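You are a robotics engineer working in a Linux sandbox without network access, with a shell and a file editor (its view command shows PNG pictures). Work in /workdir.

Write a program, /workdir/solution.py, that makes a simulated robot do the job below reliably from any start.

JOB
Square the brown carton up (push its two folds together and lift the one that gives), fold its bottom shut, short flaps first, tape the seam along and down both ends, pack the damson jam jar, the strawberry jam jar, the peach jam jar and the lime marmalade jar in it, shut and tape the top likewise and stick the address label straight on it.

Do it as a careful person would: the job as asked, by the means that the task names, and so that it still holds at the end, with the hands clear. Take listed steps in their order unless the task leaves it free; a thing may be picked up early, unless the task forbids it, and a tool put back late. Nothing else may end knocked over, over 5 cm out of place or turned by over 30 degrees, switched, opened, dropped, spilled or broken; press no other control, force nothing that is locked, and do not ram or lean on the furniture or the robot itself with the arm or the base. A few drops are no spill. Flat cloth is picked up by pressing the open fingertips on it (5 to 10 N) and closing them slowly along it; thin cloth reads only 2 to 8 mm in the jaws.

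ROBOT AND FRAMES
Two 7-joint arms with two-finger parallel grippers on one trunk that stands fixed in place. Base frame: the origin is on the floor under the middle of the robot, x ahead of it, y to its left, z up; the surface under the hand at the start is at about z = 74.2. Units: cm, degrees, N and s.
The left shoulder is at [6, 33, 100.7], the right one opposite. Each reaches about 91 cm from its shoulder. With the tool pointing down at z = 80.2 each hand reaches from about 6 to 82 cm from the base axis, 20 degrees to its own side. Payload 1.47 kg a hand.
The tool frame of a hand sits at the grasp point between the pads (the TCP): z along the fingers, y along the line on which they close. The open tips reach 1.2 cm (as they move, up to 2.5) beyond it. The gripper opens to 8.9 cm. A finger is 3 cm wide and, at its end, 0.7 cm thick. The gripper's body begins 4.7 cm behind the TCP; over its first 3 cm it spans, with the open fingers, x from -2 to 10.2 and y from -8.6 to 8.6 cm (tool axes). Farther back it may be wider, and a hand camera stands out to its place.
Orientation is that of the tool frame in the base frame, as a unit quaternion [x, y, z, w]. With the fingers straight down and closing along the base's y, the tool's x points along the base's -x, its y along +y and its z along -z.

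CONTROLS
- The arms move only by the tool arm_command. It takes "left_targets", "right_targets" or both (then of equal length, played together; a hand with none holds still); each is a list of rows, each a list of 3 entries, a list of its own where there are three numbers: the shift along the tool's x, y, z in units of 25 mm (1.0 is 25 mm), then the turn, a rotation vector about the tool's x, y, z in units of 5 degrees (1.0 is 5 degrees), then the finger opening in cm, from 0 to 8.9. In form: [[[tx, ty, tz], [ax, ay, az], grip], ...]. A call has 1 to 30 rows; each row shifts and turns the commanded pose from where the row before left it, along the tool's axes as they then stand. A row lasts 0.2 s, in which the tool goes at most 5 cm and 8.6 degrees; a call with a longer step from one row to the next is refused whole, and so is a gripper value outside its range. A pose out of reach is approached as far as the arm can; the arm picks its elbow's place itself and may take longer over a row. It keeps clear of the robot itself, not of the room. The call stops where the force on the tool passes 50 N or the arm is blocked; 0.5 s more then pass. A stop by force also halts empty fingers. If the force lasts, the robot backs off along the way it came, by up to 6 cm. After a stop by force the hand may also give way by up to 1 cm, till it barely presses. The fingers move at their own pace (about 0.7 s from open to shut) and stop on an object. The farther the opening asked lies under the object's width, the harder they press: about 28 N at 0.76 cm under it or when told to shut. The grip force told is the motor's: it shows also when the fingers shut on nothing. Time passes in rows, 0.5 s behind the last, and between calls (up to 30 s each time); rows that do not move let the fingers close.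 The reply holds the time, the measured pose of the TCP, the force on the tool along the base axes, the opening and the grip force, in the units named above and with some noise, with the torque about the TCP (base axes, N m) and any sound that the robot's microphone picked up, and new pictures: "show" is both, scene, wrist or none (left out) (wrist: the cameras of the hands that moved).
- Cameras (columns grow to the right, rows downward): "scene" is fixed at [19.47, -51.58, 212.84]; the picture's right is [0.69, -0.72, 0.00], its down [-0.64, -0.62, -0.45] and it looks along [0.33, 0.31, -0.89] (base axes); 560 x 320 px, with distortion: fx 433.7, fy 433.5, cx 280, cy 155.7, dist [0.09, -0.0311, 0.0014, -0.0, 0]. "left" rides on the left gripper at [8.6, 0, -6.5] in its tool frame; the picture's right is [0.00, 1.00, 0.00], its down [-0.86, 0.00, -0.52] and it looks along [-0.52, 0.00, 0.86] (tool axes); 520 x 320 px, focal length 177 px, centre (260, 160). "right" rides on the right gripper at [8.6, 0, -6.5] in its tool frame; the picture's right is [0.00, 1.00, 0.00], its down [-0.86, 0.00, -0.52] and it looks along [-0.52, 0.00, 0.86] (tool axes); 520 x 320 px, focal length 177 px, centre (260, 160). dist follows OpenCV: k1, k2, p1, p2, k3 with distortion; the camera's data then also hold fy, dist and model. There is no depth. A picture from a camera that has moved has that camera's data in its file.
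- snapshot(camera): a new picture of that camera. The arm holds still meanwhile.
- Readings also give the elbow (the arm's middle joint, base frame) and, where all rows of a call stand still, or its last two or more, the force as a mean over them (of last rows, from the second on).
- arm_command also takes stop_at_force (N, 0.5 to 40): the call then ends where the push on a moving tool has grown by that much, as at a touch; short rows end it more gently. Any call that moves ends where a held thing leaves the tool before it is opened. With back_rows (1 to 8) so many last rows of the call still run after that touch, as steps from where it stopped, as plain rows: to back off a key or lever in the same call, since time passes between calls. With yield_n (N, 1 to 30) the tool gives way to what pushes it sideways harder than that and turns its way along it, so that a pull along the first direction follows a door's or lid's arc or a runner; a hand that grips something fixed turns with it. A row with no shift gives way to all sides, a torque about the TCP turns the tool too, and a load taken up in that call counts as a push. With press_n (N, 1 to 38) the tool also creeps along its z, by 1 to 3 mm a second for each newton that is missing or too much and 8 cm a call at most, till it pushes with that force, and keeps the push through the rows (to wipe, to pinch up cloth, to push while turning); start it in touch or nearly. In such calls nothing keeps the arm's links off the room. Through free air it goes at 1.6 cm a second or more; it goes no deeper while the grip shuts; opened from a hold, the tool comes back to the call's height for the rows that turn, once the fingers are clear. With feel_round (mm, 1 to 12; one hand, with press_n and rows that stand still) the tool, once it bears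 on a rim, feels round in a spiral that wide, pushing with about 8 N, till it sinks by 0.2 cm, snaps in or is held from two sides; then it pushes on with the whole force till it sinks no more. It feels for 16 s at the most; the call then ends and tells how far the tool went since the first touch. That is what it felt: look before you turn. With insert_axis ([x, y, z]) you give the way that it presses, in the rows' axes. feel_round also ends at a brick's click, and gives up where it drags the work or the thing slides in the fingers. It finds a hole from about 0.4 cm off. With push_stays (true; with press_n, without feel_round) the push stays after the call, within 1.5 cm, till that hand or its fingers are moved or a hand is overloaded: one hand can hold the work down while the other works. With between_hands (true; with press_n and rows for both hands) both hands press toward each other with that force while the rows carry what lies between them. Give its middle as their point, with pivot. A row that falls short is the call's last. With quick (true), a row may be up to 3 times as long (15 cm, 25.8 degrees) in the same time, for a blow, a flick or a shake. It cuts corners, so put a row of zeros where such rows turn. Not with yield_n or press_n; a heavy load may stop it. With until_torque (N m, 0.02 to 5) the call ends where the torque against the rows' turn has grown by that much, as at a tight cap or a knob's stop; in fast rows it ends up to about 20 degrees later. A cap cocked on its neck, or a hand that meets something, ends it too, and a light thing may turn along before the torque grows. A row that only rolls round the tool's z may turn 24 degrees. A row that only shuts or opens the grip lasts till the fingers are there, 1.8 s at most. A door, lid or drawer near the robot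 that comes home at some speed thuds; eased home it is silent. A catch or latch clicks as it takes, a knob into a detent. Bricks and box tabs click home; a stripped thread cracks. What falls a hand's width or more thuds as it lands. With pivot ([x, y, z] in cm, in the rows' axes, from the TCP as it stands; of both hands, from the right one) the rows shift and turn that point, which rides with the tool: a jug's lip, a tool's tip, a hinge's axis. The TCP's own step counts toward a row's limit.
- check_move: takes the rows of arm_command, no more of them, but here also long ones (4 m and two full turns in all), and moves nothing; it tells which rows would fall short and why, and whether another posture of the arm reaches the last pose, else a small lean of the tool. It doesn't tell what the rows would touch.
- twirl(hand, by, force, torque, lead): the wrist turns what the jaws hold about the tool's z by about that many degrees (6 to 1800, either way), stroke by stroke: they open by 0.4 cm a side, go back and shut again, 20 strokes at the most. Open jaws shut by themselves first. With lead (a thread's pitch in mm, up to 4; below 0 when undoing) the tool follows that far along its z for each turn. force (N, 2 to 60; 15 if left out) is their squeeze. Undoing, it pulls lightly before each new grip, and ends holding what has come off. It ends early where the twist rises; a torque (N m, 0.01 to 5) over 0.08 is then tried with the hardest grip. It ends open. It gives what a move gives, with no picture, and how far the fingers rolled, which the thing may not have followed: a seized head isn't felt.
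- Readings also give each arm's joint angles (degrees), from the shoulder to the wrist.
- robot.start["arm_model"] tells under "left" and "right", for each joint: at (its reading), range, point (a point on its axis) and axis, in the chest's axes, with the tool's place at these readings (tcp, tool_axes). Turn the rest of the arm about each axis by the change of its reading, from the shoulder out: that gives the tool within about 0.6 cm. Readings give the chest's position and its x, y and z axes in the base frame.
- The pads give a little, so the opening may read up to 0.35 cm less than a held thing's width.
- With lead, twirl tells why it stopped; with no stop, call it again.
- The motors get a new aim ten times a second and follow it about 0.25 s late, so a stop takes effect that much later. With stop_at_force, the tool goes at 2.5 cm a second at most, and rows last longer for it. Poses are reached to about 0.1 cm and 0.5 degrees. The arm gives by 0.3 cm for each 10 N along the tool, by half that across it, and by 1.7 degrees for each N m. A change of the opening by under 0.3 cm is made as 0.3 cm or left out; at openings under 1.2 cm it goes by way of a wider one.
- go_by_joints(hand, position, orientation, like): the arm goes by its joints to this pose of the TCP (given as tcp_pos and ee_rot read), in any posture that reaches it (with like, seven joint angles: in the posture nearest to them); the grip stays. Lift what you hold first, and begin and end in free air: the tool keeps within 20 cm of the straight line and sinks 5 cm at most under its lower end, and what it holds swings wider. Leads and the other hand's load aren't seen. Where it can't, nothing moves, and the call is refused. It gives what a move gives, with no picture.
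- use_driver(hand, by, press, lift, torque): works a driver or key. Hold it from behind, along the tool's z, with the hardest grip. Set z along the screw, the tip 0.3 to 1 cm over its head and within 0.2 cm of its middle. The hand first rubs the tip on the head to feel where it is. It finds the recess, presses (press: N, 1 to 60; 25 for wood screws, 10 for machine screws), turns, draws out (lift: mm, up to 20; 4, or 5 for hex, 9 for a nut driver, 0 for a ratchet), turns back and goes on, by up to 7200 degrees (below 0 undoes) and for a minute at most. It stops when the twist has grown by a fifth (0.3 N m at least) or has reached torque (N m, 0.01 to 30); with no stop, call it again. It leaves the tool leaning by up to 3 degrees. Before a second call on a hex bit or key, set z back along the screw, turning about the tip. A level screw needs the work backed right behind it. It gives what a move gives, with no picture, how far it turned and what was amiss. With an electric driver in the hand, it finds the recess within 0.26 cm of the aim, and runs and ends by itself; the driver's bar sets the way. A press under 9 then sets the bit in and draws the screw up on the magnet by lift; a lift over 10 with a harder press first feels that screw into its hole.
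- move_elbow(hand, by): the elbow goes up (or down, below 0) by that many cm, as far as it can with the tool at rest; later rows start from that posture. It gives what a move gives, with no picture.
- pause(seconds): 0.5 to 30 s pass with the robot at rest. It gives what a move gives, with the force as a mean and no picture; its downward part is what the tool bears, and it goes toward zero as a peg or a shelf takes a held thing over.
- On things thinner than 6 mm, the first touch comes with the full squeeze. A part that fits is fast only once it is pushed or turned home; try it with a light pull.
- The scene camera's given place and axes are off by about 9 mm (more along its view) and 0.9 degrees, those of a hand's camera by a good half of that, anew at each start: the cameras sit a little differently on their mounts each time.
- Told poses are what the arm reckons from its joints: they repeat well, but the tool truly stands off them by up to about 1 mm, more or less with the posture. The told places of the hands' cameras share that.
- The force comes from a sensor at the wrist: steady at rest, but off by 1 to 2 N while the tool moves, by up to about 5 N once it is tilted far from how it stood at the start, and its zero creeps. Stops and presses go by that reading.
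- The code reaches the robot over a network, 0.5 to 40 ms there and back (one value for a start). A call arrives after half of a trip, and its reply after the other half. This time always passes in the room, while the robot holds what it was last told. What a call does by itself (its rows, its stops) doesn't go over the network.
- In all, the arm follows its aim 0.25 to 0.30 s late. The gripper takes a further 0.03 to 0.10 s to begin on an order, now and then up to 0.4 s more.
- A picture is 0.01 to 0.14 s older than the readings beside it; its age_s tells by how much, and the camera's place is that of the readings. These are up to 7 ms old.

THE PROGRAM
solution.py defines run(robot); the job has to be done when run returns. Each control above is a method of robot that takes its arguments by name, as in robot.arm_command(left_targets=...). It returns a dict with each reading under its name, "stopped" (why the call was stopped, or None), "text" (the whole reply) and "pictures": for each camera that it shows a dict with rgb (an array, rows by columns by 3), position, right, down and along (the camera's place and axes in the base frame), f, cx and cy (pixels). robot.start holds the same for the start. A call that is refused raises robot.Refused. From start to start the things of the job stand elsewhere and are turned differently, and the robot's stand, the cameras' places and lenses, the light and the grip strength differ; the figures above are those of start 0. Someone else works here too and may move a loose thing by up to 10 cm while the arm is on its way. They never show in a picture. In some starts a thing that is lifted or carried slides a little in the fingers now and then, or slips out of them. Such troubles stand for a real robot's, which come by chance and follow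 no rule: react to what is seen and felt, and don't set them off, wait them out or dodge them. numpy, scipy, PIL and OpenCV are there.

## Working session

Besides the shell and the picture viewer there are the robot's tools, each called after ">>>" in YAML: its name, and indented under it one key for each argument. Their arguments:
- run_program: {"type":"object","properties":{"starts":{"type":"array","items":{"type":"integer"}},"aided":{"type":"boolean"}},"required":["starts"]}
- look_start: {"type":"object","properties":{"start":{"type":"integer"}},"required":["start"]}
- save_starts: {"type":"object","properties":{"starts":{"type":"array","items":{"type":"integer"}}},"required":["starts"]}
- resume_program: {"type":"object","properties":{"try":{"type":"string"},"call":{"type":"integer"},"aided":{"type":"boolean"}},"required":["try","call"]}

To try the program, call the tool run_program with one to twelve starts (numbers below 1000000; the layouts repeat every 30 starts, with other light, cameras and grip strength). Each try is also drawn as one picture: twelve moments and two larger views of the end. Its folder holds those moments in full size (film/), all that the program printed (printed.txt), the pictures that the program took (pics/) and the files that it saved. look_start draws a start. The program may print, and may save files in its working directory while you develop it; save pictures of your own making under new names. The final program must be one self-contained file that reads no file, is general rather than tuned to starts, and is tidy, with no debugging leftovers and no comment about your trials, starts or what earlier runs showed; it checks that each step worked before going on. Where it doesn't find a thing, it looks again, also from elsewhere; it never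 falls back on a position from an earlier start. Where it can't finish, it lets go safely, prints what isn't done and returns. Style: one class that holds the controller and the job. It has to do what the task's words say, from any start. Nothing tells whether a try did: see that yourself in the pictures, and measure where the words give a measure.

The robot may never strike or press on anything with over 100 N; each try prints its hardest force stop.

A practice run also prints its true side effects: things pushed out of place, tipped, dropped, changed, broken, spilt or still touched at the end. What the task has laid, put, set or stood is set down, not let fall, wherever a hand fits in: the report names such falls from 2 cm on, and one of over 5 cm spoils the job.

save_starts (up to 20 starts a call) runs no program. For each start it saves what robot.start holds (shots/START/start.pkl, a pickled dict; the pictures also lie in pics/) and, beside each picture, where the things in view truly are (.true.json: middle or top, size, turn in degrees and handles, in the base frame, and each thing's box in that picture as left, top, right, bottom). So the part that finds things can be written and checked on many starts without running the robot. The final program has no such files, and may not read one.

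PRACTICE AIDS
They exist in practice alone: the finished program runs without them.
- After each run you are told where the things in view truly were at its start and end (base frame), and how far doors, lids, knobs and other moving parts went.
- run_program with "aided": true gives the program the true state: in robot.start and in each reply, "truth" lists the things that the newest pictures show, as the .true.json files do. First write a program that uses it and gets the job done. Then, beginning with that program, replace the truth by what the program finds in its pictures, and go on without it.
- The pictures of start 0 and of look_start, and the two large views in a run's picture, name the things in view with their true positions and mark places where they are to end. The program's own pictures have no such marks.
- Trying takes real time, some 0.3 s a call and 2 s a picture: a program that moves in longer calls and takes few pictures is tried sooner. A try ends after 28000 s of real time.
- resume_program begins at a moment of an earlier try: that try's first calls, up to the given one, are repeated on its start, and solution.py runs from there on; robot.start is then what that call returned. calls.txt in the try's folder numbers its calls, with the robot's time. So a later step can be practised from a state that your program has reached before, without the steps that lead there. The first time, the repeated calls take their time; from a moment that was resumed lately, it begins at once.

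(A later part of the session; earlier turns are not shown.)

```bash
cd /workdir && cat dev/p2_vision.py
```

```text
    # ---------------------------------------------------------------- seeing

    def view(self, hand, picture=None):
        """A hand camera's picture with its true place, and with the pixels that no hand or arm hides."""
        picture = picture or self.call('snapshot', camera=hand)['pictures'][hand]
        rgb = cv2.GaussianBlur(picture['rgb'].astype(np.float32) / 255, (0, 0), 0.7)
        view = corrected({'hand': hand, 'rgb': rgb, 'hsv': cv2.cvtColor(rgb * self.white[hand], cv2.COLOR_RGB2HSV), 'f': picture['f'],
                          'place': np.array(picture['position']), 'centre': np.array([picture['cx'], picture['cy']]),
                          'axes': np.column_stack([picture[axis] for axis in ('right', 'down', 'along')])},
                         self.camera_error[hand])
        other = HANDS[hand == 'left']
        position, axes = self.pose(other)
        forearm = np.vstack([block(joint, 6) for joint in (position - WRIST_LENGTH * axes[:, 2],
                                                           np.array(self.reading[other + '_elbow']))])
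        hidden = (placed(hand_shape(min(8.9, self.opening(hand)))[:4], *self.pose(hand))
                  + placed(hand_shape(min(8.9, self.opening(other))), position, axes) + [forearm])
        if self.carries(hand) in JARS:
            hidden += placed([drum(1.5 * Z, 3.2, 4)], *self.pose(hand))
        return {**view, 'clear': drawn(view, hidden) == 0}

    @staticmethod
    def camera_at(hand, target, offset, down=-X):
        """The pose of an open hand whose camera sees a target well clear of the fingers, from as near an offset as it can."""
        place = target + offset
        while True:
            axes = tool_axes(target - place, down) @ turned(Y, 15 + CAMERA_TILT) @ turned(Z, 180)
            pose = place - axes @ CAMERA_PLACE, axes, 8.9
            spare = reach_left_over(hand, pose)
            if 2.5 < spare < 42:
                return pose
            place = place + unit(SHOULDER[hand] + 10 * Z - place) * (1 if spare < 20 else -1)

    def look(self, hand, target, offset, down=-X):
        self.move(**{hand: self.camera_at(hand, target, offset, down)[:2 if self.carries(hand) else 3]})
        return self.view(hand)

    def survey(self):
        """Look over the table from several places: find the mat and the jars, and calibrate the hands' cameras."""
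        self.camera_error = {hand: np.zeros(6) for hand in HANDS}
        self.white = {hand: np.ones(3, np.float32) for hand in HANDS}
        views = [self.view(hand, self.robot.start['pictures'][hand]) for hand in HANDS]
        for hand in HANDS:
            self.rest(hand)
        for target in ([62, -22, MAT_TOP], [55, -40, MAT_TOP], [55, 0, MAT_TOP]):
            views.append(self.look('right', np.array(target), [-3, 0, 48]))
            self.mat = self.fit_mat(views[-1])
            if self.mat is not None:
                break
        self.need(self.mat is not None, 'the packing mat is not to be seen')
        overview, targets = len(views) - 1, {'left': self.mat + 33 * Y, 'right': self.mat - 17 * Y}
        for offset, twist in (((-5, 4, 29), 60), ((-24, 5, 27), -5), ((-7, 0, 40), -10)):
            for hand, target in targets.items():
                self.go(hand, self.camera_at(hand, target, np.multiply(offset, [1, SIDE[hand], 1]),
                                             -heading(SIDE[hand] * twist)), ELBOW_UP)
            views += [self.view(hand) for hand in HANDS]
        views = self.calibrated(views)
        self.mat = self.fit_mat(views[overview])
        self.mark('mat', self.mat)
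        self.set_carton(self.mat, -Y, 'flat')
        self.gun = self.fit_gun(views[-1])
        for view in views[-4::2]:
            self.label = self.fit_label(view, LABEL_HEIGHT) or self.label
            self.note_jars(view)
        for hand in HANDS:
            self.rest(hand)

    def calibrated(self, views):
        """Set the cameras' errors and tints from the first views, and give these views as they truly are."""
        self.camera_error = mount_errors(views)
        self.mark('calibrated', *self.camera_error.values())
        for view in views[-2:]:
            table = view['clear'] & (drawn(view, [block(self.mat, [16, 45, 0])]) > 0) & coloured(view, 'grey')
            tint = np.median(view['rgb'][table & (view['hsv'][..., 2] < 0.95)], axis=0)
            self.white[view['hand']] = tint.mean() / tint
        return [{**corrected(view, self.camera_error[view['hand']]),
                 'hsv': cv2.cvtColor(view['rgb'] * self.white[view['hand']], cv2.COLOR_RGB2HSV)} for view in views]

    @staticmethod
    def fit_mat(view):
        """The middle of the green mat; or None."""
        green = [on_level(view, patch, MAT_TOP) for patch in patches(coloured(view, 'mat'), 300)]
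        if not green or len(green[0]) < 1000:
            return None
        points = np.vstack([part for part in green if np.linalg.norm(part.mean(0) - green[0].mean(0)) < 45])
        covered = grown(coloured(view, 'card') | coloured(view, 'red'), 2)
        values, _ = fit([(coloured(view, 'mat'), view['clear'] & ~covered)],
                        lambda values: [drawn(view, [block(np.r_[values, MAT_TOP], MAT_HALF_SIZE)])],
                        np.percentile(points[:, :2], [0.5, 99.5], axis=0).mean(0), [5, 5])
        return np.r_[values, MAT_TOP]

    def on_table(self, point):
        return abs(point[0] - self.mat[0]) < 19 and -45 < point[1] - self.mat[1] < 56

    def near_mat(self, point):
        return abs(point[0] - self.mat[0]) < 18 and abs(point[1] - self.mat[1]) < 28

    def fit_carton(self, view, stance, any_flaps):
        """How well the carton, standing so, fits a picture, and then its middle, direction, skew and upper flaps' leans."""
        def outline(values):
            leans = np.array([self.leans[0], values[4:]] if stance == 'upright' else [values[4:], self.leans[1]])
            return [drawn(view, placed(carton_shape(stance, values[3], leans), np.r_[values[:2], height], turned(Z, values[2])))]

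        height = MAT_TOP + MIDDLE_HEIGHT[stance]
        may_skew = stance in ('flat', 'on flaps') and (any_flaps or self.leans[0].min() < 30)
        card = grown(~grown(~coloured(view, 'card'), 1), 1)
        card = ~grown(~grown(card, 3), 3)
        counts = view['clear'] & (card | ~binary_fill_holes(card))
        if self.gun:
            counts = counts & (drawn(view, placed([drum(GUN_ROLL, 6, 3)], self.gun[0], turned(Z, self.gun[1]))) == 0)
        places = [np.r_[self.middle[:2], bearing(self.u)]]
        for patch in patches(card & counts, 1500)[:3]:
            points = on_level(view, patch, height + (0 if stance == 'flat' else LID))
            place, size, angle = cv2.minAreaRect(points[:, :2].astype(np.float32))
            turn = (angle + 90 * (size[1] > size[0]) - bearing(self.u) + 90) % 180 - 90
            if self.near_mat(place):
                places += [np.r_[place, bearing(self.u) + more] for more in (turn, 0)]
        flaps = self.leans[int(stance == 'upright')]
        guesses = [flaps] + [[flaps[0], 0, 0], [flaps[0], 45, 45]] * any_flaps
        spread = np.r_[9, 9, 30, 10 if may_skew else 0.3, np.maximum(0.1 + 40 * any_flaps, -flaps / 3)]
        best = 0, stance, None
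        for place in places:
            for guess in guesses:
                values, agreement = fit([(card, counts)], outline, np.r_[place, 0, guess], spread)
                self.mark('carton fit', stance, values, agreement)
                if agreement > best[0] and self.near_mat(values):
                    best = agreement, stance, values
            if best[0] > GOOD_FIT:
                break
        return best

    def find_carton(self, beside_left=False, any_flaps=False):
        """Look where the carton is, in which of the stances that it may have, and on request how its flaps lean."""
        for aside in (0, 0, 8 * Z - 6 * X, 8 * Z - 10 * Y):
            offset = {'flat': -2 * X + 32 * Z, 'lying': -17 * X + 27 * Z, 'on flaps': -3 * X + 35 * Z,
                      'upright': -1 * X + 41 * Z}[self.stance]
            offset, down = (8 * self.u - 4 * self.v + 28 * Z, -self.v) if beside_left else (offset, -X)
            view = self.look('right', self.middle, offset + aside, down)
            agreement, stance, values = max((self.fit_carton(view, stance, any_flaps) for stance in self.possible_stances),
                                            key=lambda one: one[0])
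            if agreement > GOOD_FIT:
                before = self.middle
                self.set_carton(values, heading(values[2]), stance)
                if np.linalg.norm(self.middle - before) < 6:
                    self.skew, self.possible_stances = values[3], {stance}
                    if any_flaps:
                        self.upper_flaps()[:] = 90 if min(values[5:]) > 70 else np.minimum(90, values[4:])
                    return view
        self.need(False, 'the carton is not to be seen as it should stand')

    def fit_gun(self, view):
        """The middle and the direction of the tape gun where it lies; or None."""
        def outline(values):
            return [drawn(view, placed(gun_shape(), np.r_[values[:2], GUN_HEIGHT], turned(Z, values[2])))]

        red = coloured(view, 'red')
        parts = [on_level(view, patch, GUN_HEIGHT + 2).mean(0) for patch in patches(red & view['clear'], 150)[:5]]
        found = []
        for core, handle in itertools.permutations(parts, 2):
            if 8 < np.linalg.norm(core - handle) < 16 and self.on_table(core):
                yaw = bearing(core - handle) - 11
                guess = np.r_[(core - turned(Z, yaw) @ GUN_ROLL)[:2], yaw]
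                found.append(fit([(red, view['clear'])], outline, guess, [3, 3, 20], (5, 2)))
        values, agreement = max(found, key=lambda one: one[1], default=(None, 0))
        self.mark('gun fit', values, agreement)
        return (np.r_[values[:2], GUN_HEIGHT], values[2]) if agreement > 0.7 else None

    def find_gun(self):
        place = self.gun[0] if self.gun else self.mat - 32 * Y
        for offset in ([-6, 0, 32], [-6, 0, 32], [-10, 0, 45], [-10, 15, 45], [-10, -15, 45]):
            found = self.fit_gun(self.look('right', place, offset))
            if found and np.linalg.norm(found[0] - place) < 6:
                self.gun = found
                return
            place = found[0] if found else place
        self.need(False, 'the tape gun is not to be seen')

    def find_gun_in_hand(self):
        """Look how the gun hangs between the fingers, and so where its roller is. Tells whether it is well held."""
        view, (position, axes) = self.view('right'), self.pose('right')

        def in_hand(sag, along, deeper):
            turn = turned(Y, -sag) @ DOWN
            return turn @ ([along, 0, deeper] - GUN_GRIP), turn

        def outline(values):
            return [drawn(view, placed(placed(gun_shape()[:1], *in_hand(*values)), position, axes))]

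        counts = view['clear'] & ~grown(drawn(view, placed(placed(gun_shape()[1:], *in_hand(GUN_SAG, 0, 0)), position, axes)) > 0, 8)
        values, agreement = fit([(coloured(view, 'red'), counts)], outline, [GUN_SAG, 0, 0], [10, 2, 0.3])
        self.mark('gun in hand', values, agreement)
        place, turn = in_hand(*values)
        self.gun_axes, self.roller = turn @ DOWN, place + turn @ GUN_ROLLER
        return agreement > 0.8 and abs(values[0] - GUN_SAG) < 10 and abs(values[1]) < 2.5

    def fit_jar(self, view, name):
        """The middle of a jar that stands upright on the table, in full view but for the label's overhang; or None."""
        def outline(values):
            """The lid has the jar's colour, and the glass under it may have."""
            lid = drum(np.r_[values, TABLE_TOP + JAR_HEIGHT - 0.5], LID_RADIUS, 0.5)
            jar = drum(np.r_[values, TABLE_TOP + JAR_HEIGHT / 2], LID_RADIUS, JAR_HEIGHT / 2)
            return [np.maximum(drawn(view, [lid]), drawn(view, [jar]) * (0.3 + 0.5 * seen))]

        seen, counts, found = coloured(view, name), view['clear'], []
        hidden = ~np.pad(counts[1:-1, 1:-1], 1)
        if self.label:
            counts = counts & (drawn(view, [block(self.label[0], LABEL_HALF_SIZE + 0.2, turned(Z, self.label[1]))]) == 0)
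        for patch in patches(seen & counts, 60)[:6]:
            guess = on_level(view, patch, TABLE_TOP + 0.8 * JAR_HEIGHT).mean(0)
            at_carton = all(abs([self.u, self.v] @ (guess - self.middle)) < [HALF_LENGTH + 2, HALF_WIDTH + 2])
            if self.on_table(guess) and not at_carton and not (self.gun and np.linalg.norm(guess - self.gun[0]) < 16):
                values, agreement = fit([(seen, counts)], outline, guess[:2], [2, 2], (5, 2))
                inside = outline(values)[0] > 0.5
                if (inside & hidden).sum() < 0.01 * inside.sum():
                    found.append((agreement * grown(inside, 3)[tuple(np.int32(patch).T[::-1])].mean(), values))
        agreement, values = max(found, key=lambda one: one[0], default=(0, None))
        self.mark('fit ' + name, values, agreement)
        return np.r_[values, TABLE_TOP + JAR_HEIGHT / 2] if agreement > 0.7 else None

    def note_jars(self, view):
        for name in JARS:
            place = None if name in self.packed else self.fit_jar(view, name)
            if place is not None:
                self.jars[name] = place

    def look_into_carton(self):
        """Find the open carton, and note where in it (s, t) the jars are."""
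        view, lids = self.find_carton(), JAR_HEIGHT - SHORT_HINGE
        inside = drawn(view, [block(self.at(0, 0, lids), [HALF_LENGTH, HALF_WIDTH, 0], turned(Z, bearing(self.u)))]) > 0.5
        self.packed = {}
        for name in self.lifted:
            for patch in patches(coloured(view, name) & inside & view['clear'], 90)[:1]:
                self.packed[name] = [self.u, self.v] @ (on_level(view, patch, self.middle[2] + lids).mean(0) - self.middle)
                self.jars.pop(name, None)
        self.mark('packed', *self.packed.values(), 0)

    @staticmethod
    def stripes(view, height):
        """The middle and the crosswise direction of each red patch on a level that could be the label's stripe."""
        found = []
        for patch in patches(grown(coloured(view, 'red'), 2), 80)[:8]:
            points = on_level(view, patch, height)[:, :2]
            variances, directions = np.linalg.eigh(np.cov(points.T))
            width, length = np.sqrt(12 * np.abs(variances))
            if 5 < length < 11 and width < 3.5:
                found.append(np.r_[points.mean(0), (bearing(directions[:, 0]) + 90) % 180 - 90])
        return found

    def fit_label(self, view, height):
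        """The middle and the direction of the label, lying level; or None."""
        def outline(values):
            return [drawn(view, [block(np.r_[values[:2], height], LABEL_HALF_SIZE, turned(Z, values[2]))])]

        found, value = [], view['hsv'][..., 2]
        for guess in filter(self.on_table, self.stripes(view, height)):
            paper = coloured(view, 'grey') & (value > 0.62 * np.percentile(value[outline(guess)[0] > 0], 80))
            printed = drawn(view, [block(np.r_[guess[:2], height], LABEL_HALF_SIZE - [1.2, 0.8, 0], turned(Z, guess[2]))])
            found.append(fit([(paper | (printed > 0), view['clear'])], outline, guess, [1.5, 1.5, 6], (3, 1.5)))
        values, agreement = max(found, key=lambda one: one[1], default=(None, 0))
        self.mark('label fit', values, agreement)
        return (np.r_[values[:2], height], values[2]) if agreement > 0.7 else None

    def shows_tape(self, view, stations):
        """Whether the carton's colour is much deeper at each of these places (s, h) on the seam than beside it."""
        def depth(s, t, h):
            column, row = project(view, self.at(s, t, h))
            return cv2.getRectSubPix(view['hsv'][..., 1], (3, 3), (column, row)).mean()

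        more = [min(depth(s, t, h) for t in (-0.5, 0.5)) - min(depth(s, t, h) for t in (-5.2, 5.2)) for s, h in stations]
        self.mark('tape', np.array(more))
        return min(more) > 0.08
```

```bash
cd /workdir && cat dev/p3_box.py
```

```text
    # ---------------------------------------------------------------- places

    def at(self, s, t, h):
        return self.middle + s * self.u + t * self.v + h * Z

    def set_carton(self, place, u, state):
        self.middle = np.array([place[0], place[1], MAT_TOP + MIDDLE_HEIGHT[state]])
        self.u, self.v, self.stance = u, np.cross(Z, u), state
        self.possible_stances.add(state)

    def room_for(self, pose, touching):
        """How far a hand at this pose stays from the things on the table, but for the one that it is to touch."""
        def gap(middle, half, yaw=0):
            beyond = abs((points - middle) @ turned(Z, yaw)) - half
            return (np.linalg.norm(np.maximum(beyond, 0), axis=1) + np.minimum(beyond.max(1), 0)).min()

        points = pose[0] + hand_outline(pose[2]) @ pose[1].T
        gaps = {'leaflets': gap(self.mat + [33, 0, 10], [15, 80, 10]),
                'carton': gap(self.at(0, 0, 3.3), [10.4, 7.4 - FLAP * sin(self.leans[1].min()), 8.3], bearing(self.u))}
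        if self.gun:
            gaps['tape gun'] = gap(self.gun[0], [15.3, 6.3, 2.9], self.gun[1])
        if self.label:
            gaps['feeder'] = gap(self.label[0] + 2.6 * heading(self.label[1]) - 4 * Z, [5.9, 6, 4.2], self.label[1])
            gaps['label'] = gap(self.label[0] + 0.8 * Z, LABEL_HALF_SIZE + [0.5, 0.5, 1.4], self.label[1])
        for name, place in self.jars.items():
            apart = np.linalg.norm((points - place)[:, :2], axis=1) - JAR_RADIUS
            gaps[name] = np.maximum(apart, points[:, 2] - place[2] - JAR_HEIGHT / 2).min()
        return min(size for name, size in gaps.items() if name != touching)

    def best_on_mat(self, merit):
        return max((self.mat + [x, y, 0] for x in range(-8, 5) for y in range(-5, 8)), key=merit)

    def turning_place(self):
        """Where both hands have reach and room at the carton's ends all through a turn."""
        def merit(place):
            poses = [item for roll, height in ((ROLL, 8.9), (ROLL + 90, 7.4))
                     for item in self.clamping(place + height * Z, -Y, roll, 12).items()]
            spare = [min(reach_left_over(hand, pose) - 1.5, self.room_for(pose, 'carton'), 2) for hand, pose in poses]
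            return min(spare) + 0.1 * sum(spare) - 0.03 * (place[0] - 57) ** 2 - 0.004 * (place[1] - self.mat[1]) ** 2

        return self.best_on_mat(merit)

    def working_place(self):
        """Place and direction of the carton that suit the left hand's hold and the right hand's pass with the gun."""
        def merit(place):
            left, right = (np.linalg.norm((place - SHOULDER[hand])[:2]) for hand in HANDS)
            jars = min((np.linalg.norm((place - jar)[:2]) for jar in self.jars.values()), default=30)
            return -(max(0, left - 77) ** 2 + 2 * (right - 57) ** 2 + 2 * max(0, 25 - jars) ** 2
                     + 0.05 * (place[1] - self.mat[1]) ** 2 + 30 * (place[0] < self.mat[0] - 7))

        place = self.best_on_mat(merit)
        return place, heading(bearing(place - SHOULDER['right']) - 54.5)

    # ---------------------------------------------------------------- squaring up and turning

    def lay_out(self):
        """Slide the flat carton, under two fingertips, to where both hands can get at its folds."""
        goal = np.array([np.clip(57, self.mat[0] - 7, self.mat[0] - 1), self.mat[1] - 3.7, self.middle[2]])
        for _ in range(4):
            if np.linalg.norm(self.middle - goal) < 1.3 and abs(bearing(self.v)) < 3:
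                return
            touch = by_tips(self.at(0, 0, 0), leaning(X, 0, self.v), 7)
            self.move(right=[moved(touch, 12 * Z), moved(touch, 2 * Z)])
            self.move(right=moved(touch, -Z), stop_at_force=4)
            self.move(right=(np.r_[goal[:2], self.pose('right')[0][2]], DOWN), step=1, turn=3, press_n=6)
            self.shift('right', 6 * Z)
            self.mark('dragged')
            self.set_carton(goal, -Y, 'flat')
            self.find_carton()
        self.need(np.linalg.norm(self.middle - goal) < 3, 'the flat carton would not slide into place')

    def square_up(self):
        """Push the folds together, lift the right one, and fold the walls over till they stay square."""
        u, v = self.u, self.v

        back = np.interp(np.linalg.norm((self.middle - SHOULDER['left'])[:2]), [76, 90], [0, 25])

        def left_axes(tilt):
            return turned(u, back * np.interp(tilt, [8, 40], [1, 0.6])) @ leaning(-u, tilt, v)

        def squeeze(force, rows, lift=0.0):
            self.move(left=(None,), right=(self.pose('right')[0] + lift * Z,), rows=rows, press_n=force,
                      between_hands=True)
            return np.linalg.norm(self.tips('left') - self.tips('right'))

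        start = {hand: by_tips(self.at(-SIDE[hand] * (FLAT_HALF_LENGTH + 1.7), 0, 0.9), axes)
                 for hand, axes in (('left', left_axes(8)), ('right', leaning(-u, 3, v)))}
        self.move(**{hand: [moved(pose, 14 * Z), pose] for hand, pose in start.items()})
        for hand in HANDS:
            self.shift(hand, -3 * Z, stop_at_force=3)
            self.shift(hand, 0.1 * Z)
        self.mark('floor')
        squeeze(12, 8)
        flat = squeeze(12, 4, lift=1)
        self.mark('flat')
        squeeze(22, 5)
        for force, lift in ((22, 3), (28, 0), (33, 0), (38, 0), (38, 1)):
            gave = squeeze(force, 8, lift) < flat - 0.3
            self.mark('lifted')
            if gave:
                break
        self.need(gave, 'no fold of the carton gave')
        self.possible_stances.add('lying')
        squeeze(7, 8)
        self.mark('eased')
        stop = self.tips('left')
        hinge = stop + (2 * HALF_LENGTH + 0.9) * u
        hinge[2] = MAT_TOP + CARD
        first = np.degrees(np.arcsin((self.tips('right')[2] + 0.75 - hinge[2]) / (2 * HALF_WIDTH)))

        def slide(angle):
            return u * np.interp(angle, [25, 70], [0, 7])

        def on_fold(angle, off=0.0):
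            axes = leaning(u, np.interp(angle, [20, 60, 85, 135], [-3, 10, 5, -30]), v)
            fold = hinge + slide(angle) + (2 * HALF_WIDTH + off) * (cos(angle) * u + sin(angle) * Z)
            return by_tips(fold + 0.95 * axes[:, 1] + np.interp(angle, [20, 50], [0.75, 1.4]) * axes[:, 2], axes)

        angles = np.linspace(first, 86, 13)[1:]
        self.move(left=[by_tips(stop + slide(a), left_axes(np.interp(a, [35, 85], [8, 40]))) for a in angles],
                  right=[on_fold(a) for a in angles])
        self.mark('arc')
        self.move(left=[(self.pose('left')[0] - 3 * u + 14 * Z,), (self.pose('left')[0] - 14 * u + 24 * Z,)])
        self.move(right=[on_fold(a) for a in np.linspace(90, 131, 11)], on=True)
        self.mark('over')
        self.call('pause', seconds=8)
        way = [on_fold(*step) for step in ((126, 0.6), (122, 1), (118, 1.4), (114, 1.8), (110, 2.4), (106, 3.2))]
        self.move(right=way + [moved(way[-1], 3 * u + 10 * Z)], on=True)
        self.mark('released')
        self.set_carton(hinge + slide(90) - (HALF_LENGTH + 1.5) * u, u, 'lying')
        self.find_carton()
        self.need(self.stance == 'lying', 'the carton sprang back flat')

    @staticmethod
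    def clamping(point, u, roll, gap):
        """Both hands' shut fingers on the carton's ends, `gap` from a point between them and rolled about u."""
        v = np.cross(Z, u)
        out, poses = cos(roll) * Z + sin(roll) * v, {}
        for hand in HANDS:
            axes = tool_axes(SIDE[hand] * cos(40) * u - sin(40) * out, cos(roll) * v - sin(roll) * Z)
            pad = 0.7 * axes[:, 1] * np.sign(axes[:, 1] @ out)
            poses[hand] = by_tips(point - SIDE[hand] * gap * u - pad, axes)
        return poses

    def turn_carton(self, hold, state, carry):
        """Take the carton between the hands and turn it a quarter, its near side going up.

        `hold` is the (t, h) of the points on its ends, and `carry` how high they are carried.
        """
        def both(poses, **options):
            return self.move(**{hand: [pose[hand] for pose in poses] for hand in HANDS}, **options)

        clamp, point, u, half = self.clamping, self.at(0, *hold), self.u, HALF_LENGTH + CARD
        for hand, pose in clamp(point + 28 * Z, u, ROLL, half + 8).items():
            self.go(hand, pose, ELBOW_WIDE[hand])
        both([clamp(point + 9 * Z, u, ROLL, half + 3)])
        self.need(both([clamp(point, u, ROLL, half + 2)], stop_at_force=10), 'a hand came down on the carton')
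        both([clamp(point, u, ROLL, half + 0.3)], step=0.6)
        self.move(left=(None,), right=(None,), rows=8, press_n=10, between_hands=True)
        self.mark('clamped')
        slack = [self.pose(hand)[0] - pose[0] for hand, pose in clamp(point, u, ROLL, half).items()]
        point, half = point + (slack[0] + slack[1]) / 2, half + (slack[1] - slack[0]) @ u / 2
        self.set_carton(self.turning_place(), -Y, state)
        end = self.at(0, hold[1], -hold[0])
        way = [clamp(np.r_[(point + (end - point) * f)[:2], MAT_TOP + carry], unit(u + (self.u - u) * f), 90 * f + ROLL, half)
               for f in np.linspace(0, 1, 13)]
        both(way, step=2, press_n=10, between_hands=True)
        self.mark('turned')
        self.need(np.linalg.norm(self.tips('left') - self.tips('right')) > 2 * half - 2, 'the carton slipped out of the hands')
        both([clamp(end + 0.3 * Z, self.u, ROLL + 90, half)], step=2, press_n=10, between_hands=True)
        both([clamp(end - 0.4 * Z, self.u, ROLL + 90, half)], step=0.3)
        self.mark('down')
        both([clamp(end, self.u, ROLL + 90, half + 1.6)], step=0.8)
        both([clamp(end + 16 * Z - 5 * X, self.u, 0, half + 4)])
        for hand in HANDS:
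            self.rest(hand)

    def swivel(self):
        """Drag the open carton by its near long flap to the working place."""
        place, u = self.working_place()
        start, first = self.middle, self.u
        if np.linalg.norm((place - start)[:2]) < 2.5 and first @ u > cos(4):
            return

        def on_flap(f, lift, opening):
            along = unit(first + (u - first) * f)
            middle = np.r_[(start + (place - start) * f)[:2], start[2]]
            tips = middle - (HALF_WIDTH + CARD / 2 - 3 * sin(self.upper_flaps()[1])) * np.cross(Z, along) + (7.6 + lift) * Z
            return by_tips(tips, leaning(X, 0, along))[:2] + (opening,)

        self.move(right=[on_flap(0, 9, 4), on_flap(0, 0, 4)])
        self.need(0.2 < self.grip('right', 0) < 0.7, 'the right hand missed the near flap')
        self.mark('pinched')
        self.move(right=[on_flap(f, 0, 0) for f in np.linspace(0, 1, 9)], step=1.5, turn=5)
        self.grip('right', 4)
        self.shift('right', 9 * Z)
        self.set_carton(place, u, self.stance)
        self.find_carton()

    def swivel_shut(self):
        """Drag the shut carton to the turning place, each hand pressing on one end of its lid."""
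        start, first, place = self.middle, self.u, self.turning_place()
        if np.linalg.norm((place - start)[:2]) < 3 and -first[1] > cos(8):
            return

        def on_lid(hand, f, height):
            u = unit(first + (-Y - first) * f)
            middle = np.r_[(start + (place - start) * f)[:2], start[2]]
            v = np.cross(Z, u)
            axes = leaning(-u, 40, v) if hand == 'left' else leaning(-v, 25, v)
            return by_tips(middle - SIDE[hand] * 7 * u + (LID + height) * Z, axes)

        self.move(**{hand: [on_lid(hand, 0, 12), on_lid(hand, 0, 1.6)] for hand in HANDS}, hold=2)
        height = {}
        for hand in HANDS:
            self.need(self.bear(hand, -6 * Z, self.force(hand)), 'a hand missed the lid of the carton')
            height[hand] = self.aim[hand][0][2] - on_lid(hand, 0, 0)[0][2]
        self.mark('on lid')
        self.move(**{hand: [on_lid(hand, f, height[hand]) for f in np.linspace(0, 1, 9)] for hand in HANDS},
                  step=1.2, turn=4, on=True)
        self.mark('swivelled')
        self.move(**{hand: on_lid(hand, 1, 10) for hand in HANDS})
        self.rest('left')
        self.set_carton(place, -Y, self.stance)
        self.find_carton()

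    # ---------------------------------------------------------------- flaps

    def upper_flaps(self):
        return self.leans[int(self.stance == 'upright')]

    @staticmethod
    def against_flap(hinge, out, axes, angle, radius):
        """Shut fingers on a flap that stands `angle` from upright, to fold it away from the side `out`."""
        along, face = cos(angle) * Z - sin(angle) * out, cos(angle) * out + sin(angle) * Z
        flat = np.degrees(np.arctan2(-axes[2, 2], -axes[:, 2] @ out))
        radius = min(5.6, radius + 1.5 * (1 - cos(angle - flat)) * np.sign(flat - angle))
        return by_tips(hinge + radius * along + face * (CARD + 1.5 * abs(face @ axes[:, 0]) + 0.7 * abs(face @ axes[:, 1])),
                       axes)

    def pinching_flap(self, angle, opening, back=0.0, s=-7, slant=60):
        """The left hand on the far long flap, which leans in by an angle; the fingers slant toward its right end."""
        along, face = cos(angle) * Z - sin(angle) * self.v, cos(angle) * self.v + sin(angle) * Z
        axes = tool_axes(sin(slant) * self.u - cos(slant) * along, along)
        tips = self.at(s, HALF_WIDTH, LONG_HINGE) + CARD / 2 * face + 4.9 * along
        return by_tips(tips - back * axes[:, 2], axes)[:2] + (opening,)

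    def pinch_far_flap(self, pose):
        self.move(left=pose, step=2)
        self.need(0.2 < self.grip('left', 0) < 0.7, 'the left hand missed the far flap')
        self.mark('pinched')

    def fold_short_flaps(self, over):
        """Fold both short flaps in at once, and so far that they stay low when let go."""
        u = self.u
        back = np.interp(np.linalg.norm((self.middle - SHOULDER['right'])[:2]), [55, 61, 66], [5, 16, 24])
        axes = {'left': leaning(-u, 40, u), 'right': leaning(-self.v, back, u)}

        def way(hand, angles):
            hinge = self.at(-SIDE[hand] * HALF_LENGTH, 5 * sin(back) * (hand == 'right'), SHORT_HINGE)
            return [self.against_flap(hinge, -SIDE[hand] * u, axes[hand], angle, 4.6) for angle in angles]

        self.move(**{hand: [moved(way(hand, [-18])[0], 5.5 * Z)] + way(hand, [-18]) for hand in HANDS})
        self.mark('short ready')
        self.move(**{hand: way(hand, np.linspace(0, over, 9)) for hand in HANDS}, step=1.2)
        self.mark('short over')
        self.call('pause', seconds=20)
        self.move(**{hand: way(hand, over - np.arange(15, 61, 15)) for hand in HANDS}, step=1.5, on=True)
        self.move(left=(self.pose('left')[0] + 10 * Z - 10 * u + 8 * self.v,), right=(self.pose('right')[0] + 10 * Z,))
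        self.upper_flaps()[0] = 55
        self.mark('short released')

    def fold_long_flaps(self):
        """Fold the long flaps over the short ones; the right hand ends holding the near one down."""
        u, v, (near, far) = self.u, self.v, -self.upper_flaps()[1:]

        def on_short_flaps(height, opening):
            return by_tips(self.at(0, -2.4, LONG_HINGE + height), leaning(u, 0, -v), opening)

        def on_near_flap(s, angle):
            return self.against_flap(self.at(s, -HALF_WIDTH, LONG_HINGE), -v, leaning(-v, 25, -v), angle, 4.9)

        ready = self.pinching_flap(-far, 4, back=7)
        self.move(left=[moved(ready, 5 * Z), ready], right=[on_short_flaps(10, 8.9), on_short_flaps(4.5, 8.9)])
        self.move(right=[on_short_flaps(3, 8.9), on_short_flaps(1.5, 8.2), on_short_flaps(-0.4, 7.6)], step=1)
        self.mark('shorts held')
        self.pinch_far_flap(self.pinching_flap(-far, 4))
        if not self.move(left=[self.pinching_flap(angle, 0) for angle in np.linspace(-far, 56, 9)[1:]], turn=5, stop_at_force=13):
            self.move(left=self.pinching_flap(-far, 0), turn=5)
            self.need(False, 'the far flap would not fold')
        self.mark('far flap')
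        self.move(right=on_short_flaps(2, 7.6), step=1)
        ready = on_near_flap(-2, -20 - near)
        self.move(right=[on_short_flaps(10, 7.6), moved(ready, 9 * Z - 2.5 * v), moved(ready, -2.5 * v), ready])
        self.mark('near ready')
        self.move(right=[on_near_flap(-2, angle) for angle in np.arange(75, -near - 1, -15)[::-1]], step=1.2)
        self.mark('near flap')
        self.move(right=[on_near_flap(-2, angle) for angle in (60, 45, 25)]
                  + [on_near_flap(4.5, angle) for angle in (25, 45, 60, 75, 90, 96)], step=1.5, on=True)
        self.mark('near held')
        self.move(left=[self.pinching_flap(angle, 0) for angle in (48, 40, 30)], turn=5, on=True)
        self.grip('left', 2.5)
        self.move(left=self.pinching_flap(30, 2.5, back=6), step=2)

    def hold_flaps_down(self):
        """Press both half shut long flaps flat with the left hand's two fingers, and keep them so."""
        def on_long_flaps(angle):
            axes = leaning(-self.u, 50, Z)
            t, h = HALF_WIDTH - 5.2 * sin(angle) + CARD * cos(angle), LONG_HINGE + 5.2 * cos(angle) + CARD * sin(angle)
            return by_tips(self.at(-6, 0, h) + 1.5 * axes[:, 0], axes, min(8.9, 2 * t))

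        self.move(left=[moved(on_long_flaps(20), 4 * Z), on_long_flaps(20)])
        free = self.force('left')
        self.mark('over')
        self.move(left=[on_long_flaps(angle) for angle in (30, 45, 60, 75, 90, 93)], step=0.6, hold=2)
        self.upper_flaps()[:] = 90
        self.mark('hold')
        if self.tips('right')[2] < self.middle[2] + LID + 5:
            self.shift('right', 12 * Z - 10 * self.v)
        self.need(self.bear('left', -18 * Z, free), 'the left hand missed the long flaps')
        self.mark('shut')

    def splay_long_flaps(self):
        """Bend both long flaps outward at once, to make room for the gripper."""
        def on_near_flap(angle):
            hinge = self.at(0, -HALF_WIDTH - CARD, LONG_HINGE)
            return self.against_flap(hinge, self.v, leaning(-self.v, 8, -self.v), angle, 4.9)

        def on_far_flap(angle, opening, back=0.0):
            return self.pinching_flap(-0.9 * angle, opening, back, s=-4, slant=40)

        def bend(angles, **options):
            self.move(left=[on_far_flap(angle, 0) for angle in angles], right=[on_near_flap(angle) for angle in angles],
                      step=1.3, turn=5, **options)

        self.move(left=[on_far_flap(0, 4, 12), on_far_flap(0, 4, 5)],
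                  right=[moved(on_near_flap(-14), 6 * Z), on_near_flap(-14)])
        self.pinch_far_flap(on_far_flap(0, 4))
        bend(np.linspace(0, 70, 7))
        self.mark('splayed')
        self.call('pause', seconds=6)
        bend((55, 40, 25), on=True)
        self.leans[1, 1:] = -33, -28
        self.grip('left', 3)
        self.move(left=[on_far_flap(25, 3, 5), on_far_flap(25, 3, 14)],
                  right=[on_near_flap(5), moved(on_near_flap(5), 10 * Z)])
        self.rest('left')
```

```bash
cd /workdir && cat dev/p4_tape.py dev/p7_run.py
```

```text
    # ---------------------------------------------------------------- taping

    def holding_gun(self, s, h, tilt):
        """The right hand's pose with the roller at s along the seam, h above the lid, and the handle tilted ahead."""
        axes = tool_axes(self.v, sin(tilt) * self.u - cos(tilt) * Z) @ self.gun_axes.T
        return self.at(s, 0, LID + h) - axes @ self.roller, axes, 0.0

    def on_gun(self, lift, opening):
        middle, yaw = self.gun
        return middle + turned(Z, yaw) @ GUN_GRIP + lift * Z, turned(Z, yaw) @ DOWN @ turned(Y, GUN_LEAN), opening

    def over_gun(self):
        """The gun hanging nose down above its place."""
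        return self.on_gun(22, 0)[0] - 2 * X, leaning(-X, 10, X), 0.0

    def take_gun(self):
        self.go('right', self.over_gun(), ELBOW_FOR_TAPING)
        for _ in range(4):
            self.move(right=self.on_gun(8, 6.5))
            before, self.gun = self.gun, self.fit_gun(self.view('right')) or self.gun
            if np.linalg.norm(self.gun[0] - before[0]) < 1.5:
                break
        self.move(right=self.on_gun(4.5, 6.5))
        self.need(self.move(right=self.on_gun(0, 6.5), stop_at_force=12), 'the fingers came down on the tape gun')
        self.mark('at gun')
        self.need(1.7 < self.grip('right', 0) < 2.8, 'the fingers missed the handle of the tape gun')
        self.held, self.gun_home = ('right', 'tape gun'), self.gun_home or self.gun
        self.move(right=[self.on_gun(5, 0), self.over_gun()])
        self.mark('gun level')

    def gun_aside(self):
        return self.holding_gun(ROLLER_AT_WALL + 8, 12, 35)

    def bring_gun(self):
        """Get the gun, well held, to the carton's right end."""
        if self.held:
            self.put_gun_down()
        self.find_carton(beside_left=True)
        self.rest('right')
        self.find_gun()
        self.take_gun()
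        self.need(self.find_gun_in_hand(), 'the tape gun hangs askew in the fingers')
        self.move(right=[self.gun_aside(), self.holding_gun(ROLLER_AT_WALL + 3, 4, 3)], turn=6)
        self.need(self.find_gun_in_hand(), 'the tape gun hangs askew in the fingers')

    def put_gun_down(self):
        self.gun = self.gun_home
        self.move(right=self.over_gun(), turn=6)
        self.move(right=[self.on_gun(7, 0), self.on_gun(2.5, 0)])
        self.held = None
        self.move(right=self.on_gun(0, 0), step=0.7, hold=2)
        self.mark('gun down')
        self.grip('right', 6.5)
        self.move(right=[self.on_gun(7, 6.5), self.over_gun()[:2]])
        self.rest('right')

    def put_gun_back(self):
        """Lay the gun where it was taken from, and see that it lies there."""
        while self.gun_home:
            if self.held:
                self.put_gun_down()
            self.find_gun()
            if np.linalg.norm(self.gun[0] - self.gun_home[0]) < 2 and cos(self.gun[1] - self.gun_home[1]) > cos(12):
                self.gun_home = None
            else:
                self.take_gun()

    def roller_place(self):
        position, axes = self.pose('right')
        place = position + axes @ self.roller - self.at(0, 0, LID)
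        return np.array([place @ self.u, place[2]])

    def roll_to(self, place, tilt, side, force, free):
        """Roll the gun to a place (s, h), pressed on card that faces at the angle `side` from u.

        Gives the card's push on the roller, along u and upward.
        """
        face = cos(side) * self.u + sin(side) * Z
        pose = self.holding_gun(*place, tilt)
        across = np.cross(self.v, pose[1] @ self.roller)
        give = ARM_GIVE * face + WRIST_GIVE * across * (across @ face)
        self.move(right=moved(pose, -force * give), step=0.5, turn=3, hold=1, on=True, must=False)
        push = self.force('right') - free
        self.mark('roll %.1f %.1f %d %d' % (*place, tilt, side) + ' f=%.1f,%.1f' % (push @ self.u, push[2]))
        return np.array([push @ self.u, push[2]])

    def roll_along(self, side, stations, force, free):
        """Roll over a flat face of the carton through stations (s or h, tilt). Tells whether the roller bears on it."""
        face = np.array([cos(side), sin(side)])
        for station, tilt in stations:
            for _ in range(4):
                place = np.where(abs(face) > 0.5, self.roller_place(), station)
                push = self.roll_to(place, tilt, side, force, free) @ face
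                bears = push > 0.45 * force or (push > 0.2 * force and (place - self.roller_place()) @ face < 0.1)
                if bears:
                    break
        return bears

    def roll_round(self, corner, first, tilts, free):
        """Roll round the edge where the roller's ways along two faces meet, from the face at the angle `first`.

        The push is light and the way widens when it grows, or the roller would lodge in the step under the lid.
        """
        centre, radius = corner - EDGE_RADIUS * np.sign(corner), EDGE_RADIUS
        for side, tilt in zip(np.linspace(first, first + 90, 6), np.linspace(*tilts, 6)):
            for _ in range(5):
                push = np.linalg.norm(self.roll_to(centre + radius * heading(side)[:2], tilt, side, 3, free))
                if push < 6:
                    break
                radius += 0.2

    def anchoring(self):
        """The left fingertips on the lid beside the gun's way, as near the carton's middle as they reach."""
        axes = tool_axes(0.73 * self.u - 0.46 * self.v - 0.5 * Z, self.v + 0.55 * Z)
        poses = [by_tips(self.at(s, 5.8, LID + 0.9), axes) for s in range(0, -7, -1)]
        return next((pose for pose in poses if reach_left_over('left', pose) > 7), poses[-1])

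    def tape_seam(self):
        """Roll the tape up the right end, along the seam and down the left end, and cut it there.

        Once the tape sticks, the gun is tied to the carton, so the pass goes on to the cut whatever happens.
        """
        u, v, gun, wall = self.u, self.v, self.holding_gun, ROLLER_AT_WALL
        self.move(right=[gun(wall + 2, -6, 3), gun(wall + 1.3, -6, 3)], step=2, hold=2)
        free = self.force('right')
        self.need(self.roll_along(0, [(-6, 3)] * 2, 6, free), 'the roller does not bear on the carton')
        self.roll_along(0, [(h, 3) for h in (-4.5, -3, -1.5)], 6, free)
        middle = self.roller_place()[0] - wall
        self.roll_round(np.array([middle + wall, ROLLER_RADIUS + 0.2]), 0, (3, 18), free)
        self.roll_along(90, [(s, 18) for s in (9.3, 8, 6.3, 4.4, 2.5)], 9, free)
        self.mark('half way')
        anchor = self.anchoring()
        self.move(left=[(self.pose('left')[0] + 2.5 * Z - 1.5 * u,), moved(anchor, 3 * Z - 5 * u), moved(anchor, 1.2 * Z)],
                  step=3, hold=2, on=True, must=False)
        self.bear('left', -22 * Z, self.force('left'), travel=3)
        self.mark('anchored')
        self.roll_along(90, [(middle + s, 24 - 2.8 * s) for s in (0, -2, -4, -6, -7.5, -8.8)], 8, free)
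        self.roll_round(np.array([middle - wall, self.roller_place()[1]]), 90, (48, 54), free)
        self.roll_along(180, [(h, 54) for h in (-0.9, -2.4, -3.9, -5.4)], 6, free)
        self.mark('down near wall')
        self.sounds = ''
        for tilt in (54, 48, 44, 41, 38, 35):
            if 'snap' not in self.sounds:
                self.roll_along(180, [(-6.8, tilt)], 5, free)
        self.mark('tilted')
        self.move(right=gun(middle - wall - 3, -6.8, 42), step=1, hold=2, on=True, must=False)
        self.mark('off wall')
        self.move(right=[gun(-wall - 3, 4, 42), gun(-wall, 12, 42)], step=2, must=False)
        self.mark('cut')
        self.move(left=[moved(anchor, 4 * Z - 2 * u), moved(anchor, 10 * Z - 9 * u + 8 * v)], on=True, must=False)
        self.rest('left')
        self.go('right', self.gun_aside(), WRIST_ROLLED)

    def is_taped(self):
        """Look whether tape lies along the whole seam and down both ends."""
        if not self.shows_tape(self.find_carton(), [(s, LID) for s in range(-9, 10, 3)]):
            return False
        for hand, offset, down in (('right', 12 * self.u + 14 * Z - 6 * self.v, -self.v), ('left', 10 * Z - 16 * self.u, -self.u)):
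            view = self.look(hand, self.at(-SIDE[hand] * HALF_LENGTH, 0, 3), offset, down)
            self.rest(hand)
            if not self.shows_tape(view, [(-SIDE[hand] * (HALF_LENGTH + CARD), LID - depth) for depth in (1, 2, 3)]):
                return False
        return True


    # ---------------------------------------------------------------- the job

    def square_carton(self):
        self.find_carton()
        if self.stance == 'flat':
            self.lay_out()
            self.square_up()

    def stand_on_flaps(self):
        if self.stance == 'lying':
            self.turn_carton((0, 1.4), 'on flaps', 15.8)
            self.find_carton()
        self.need(self.stance == 'on flaps', 'the carton did not stay on its flaps')

    def shut_and_tape(self):
        """Fold the upper flaps, the short ones first, and tape their seam."""
        if self.upper_flaps().min() > 70 and self.is_taped():
            return
        if self.upper_flaps()[0] < 30:
            self.swivel()
            self.fold_short_flaps(106 if self.packed else 118)
            self.find_carton(any_flaps=True)
            self.need(self.upper_flaps()[0] > 30, 'the short flaps sprang back')
        if self.upper_flaps()[1:].min() < 30:
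            self.fold_long_flaps()
        self.hold_flaps_down()
        self.attempt(self.bring_gun, hands=['right'])
        self.tape_seam()
        self.attempt(self.put_gun_back, hands=['right'])
        self.need(self.is_taped(), 'the tape does not lie along the seam and down both ends')

    def look_without_gun(self):
        self.put_gun_back()
        self.find_carton(any_flaps=True)

    def turn_over(self):
        if self.stance == 'on flaps':
            self.find_carton()
            self.swivel_shut()
            self.turn_carton((0, 0), 'lying', 15)
            self.find_carton()
        if self.stance == 'lying':
            self.turn_carton((-2.5, 1.5), 'upright', 14)
            self.find_carton()
        self.need(self.stance == 'upright', 'the carton did not turn over')

    def open_wide(self):
        self.swivel()
        self.splay_long_flaps()
        self.look_into_carton()

    def withdraw(self, hands):
        """Take hands up and away; one that carries nothing opens and goes to its resting place."""
        for hand in hands:
            carries = self.carries(hand) or (hand == 'left' and self.label_in_hand)
            if not carries and self.aim[hand][2] == 0 and 0.2 < self.opening(hand) < 6:
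                self.grip(hand, self.opening(hand) + 2)
            self.rise(hand, 102)
            if not carries:
                self.grip(hand, 8.9)
                self.rest(hand)

    def attempt(self, step, look_again=None, hands=HANDS, tries=4):
        """Do a step; after trouble, draw back, look how things stand and try again."""
        for done in range(tries):
            try:
                if done:
                    self.withdraw(hands)
                    if look_again:
                        look_again()
                return step()
            except Trouble as trouble:
                self.mark('TROUBLE ' + str(trouble))
                if done == tries - 1:
                    raise

    def steps(self):
        """The steps of the job: what each is called, how it is done, and how things are looked at before another try."""
        return [('looking the table over', self.survey, None), ('finding the jars', lambda: self.find_jars(JARS), None),
                ('squaring the carton up', self.square_carton, None),
                ('standing it bottom up', self.stand_on_flaps, self.find_carton),
                ('shutting and taping its bottom', self.shut_and_tape, self.look_without_gun),
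                ('turning it over', self.turn_over, self.find_carton), ('opening it wide', self.open_wide, self.find_carton),
                *((f'packing the {name}', functools.partial(self.pack_jar, name), self.look_into_carton) for name in JARS),
                ('shutting and taping its top', self.shut_and_tape, self.look_without_gun),
                ('sticking the label on', self.stick_label, self.find_carton)]

    def do_job(self):
        steps = self.steps()
        try:
            while steps:
                self.attempt(*steps[0][1:])
                self.mark('DONE ' + steps[0][0])
                steps.pop(0)
        except Trouble as trouble:
            print(f'Stopped because {trouble}. Not done: {", ".join(step[0] for step in steps)}.')
        self.withdraw(HANDS)
```

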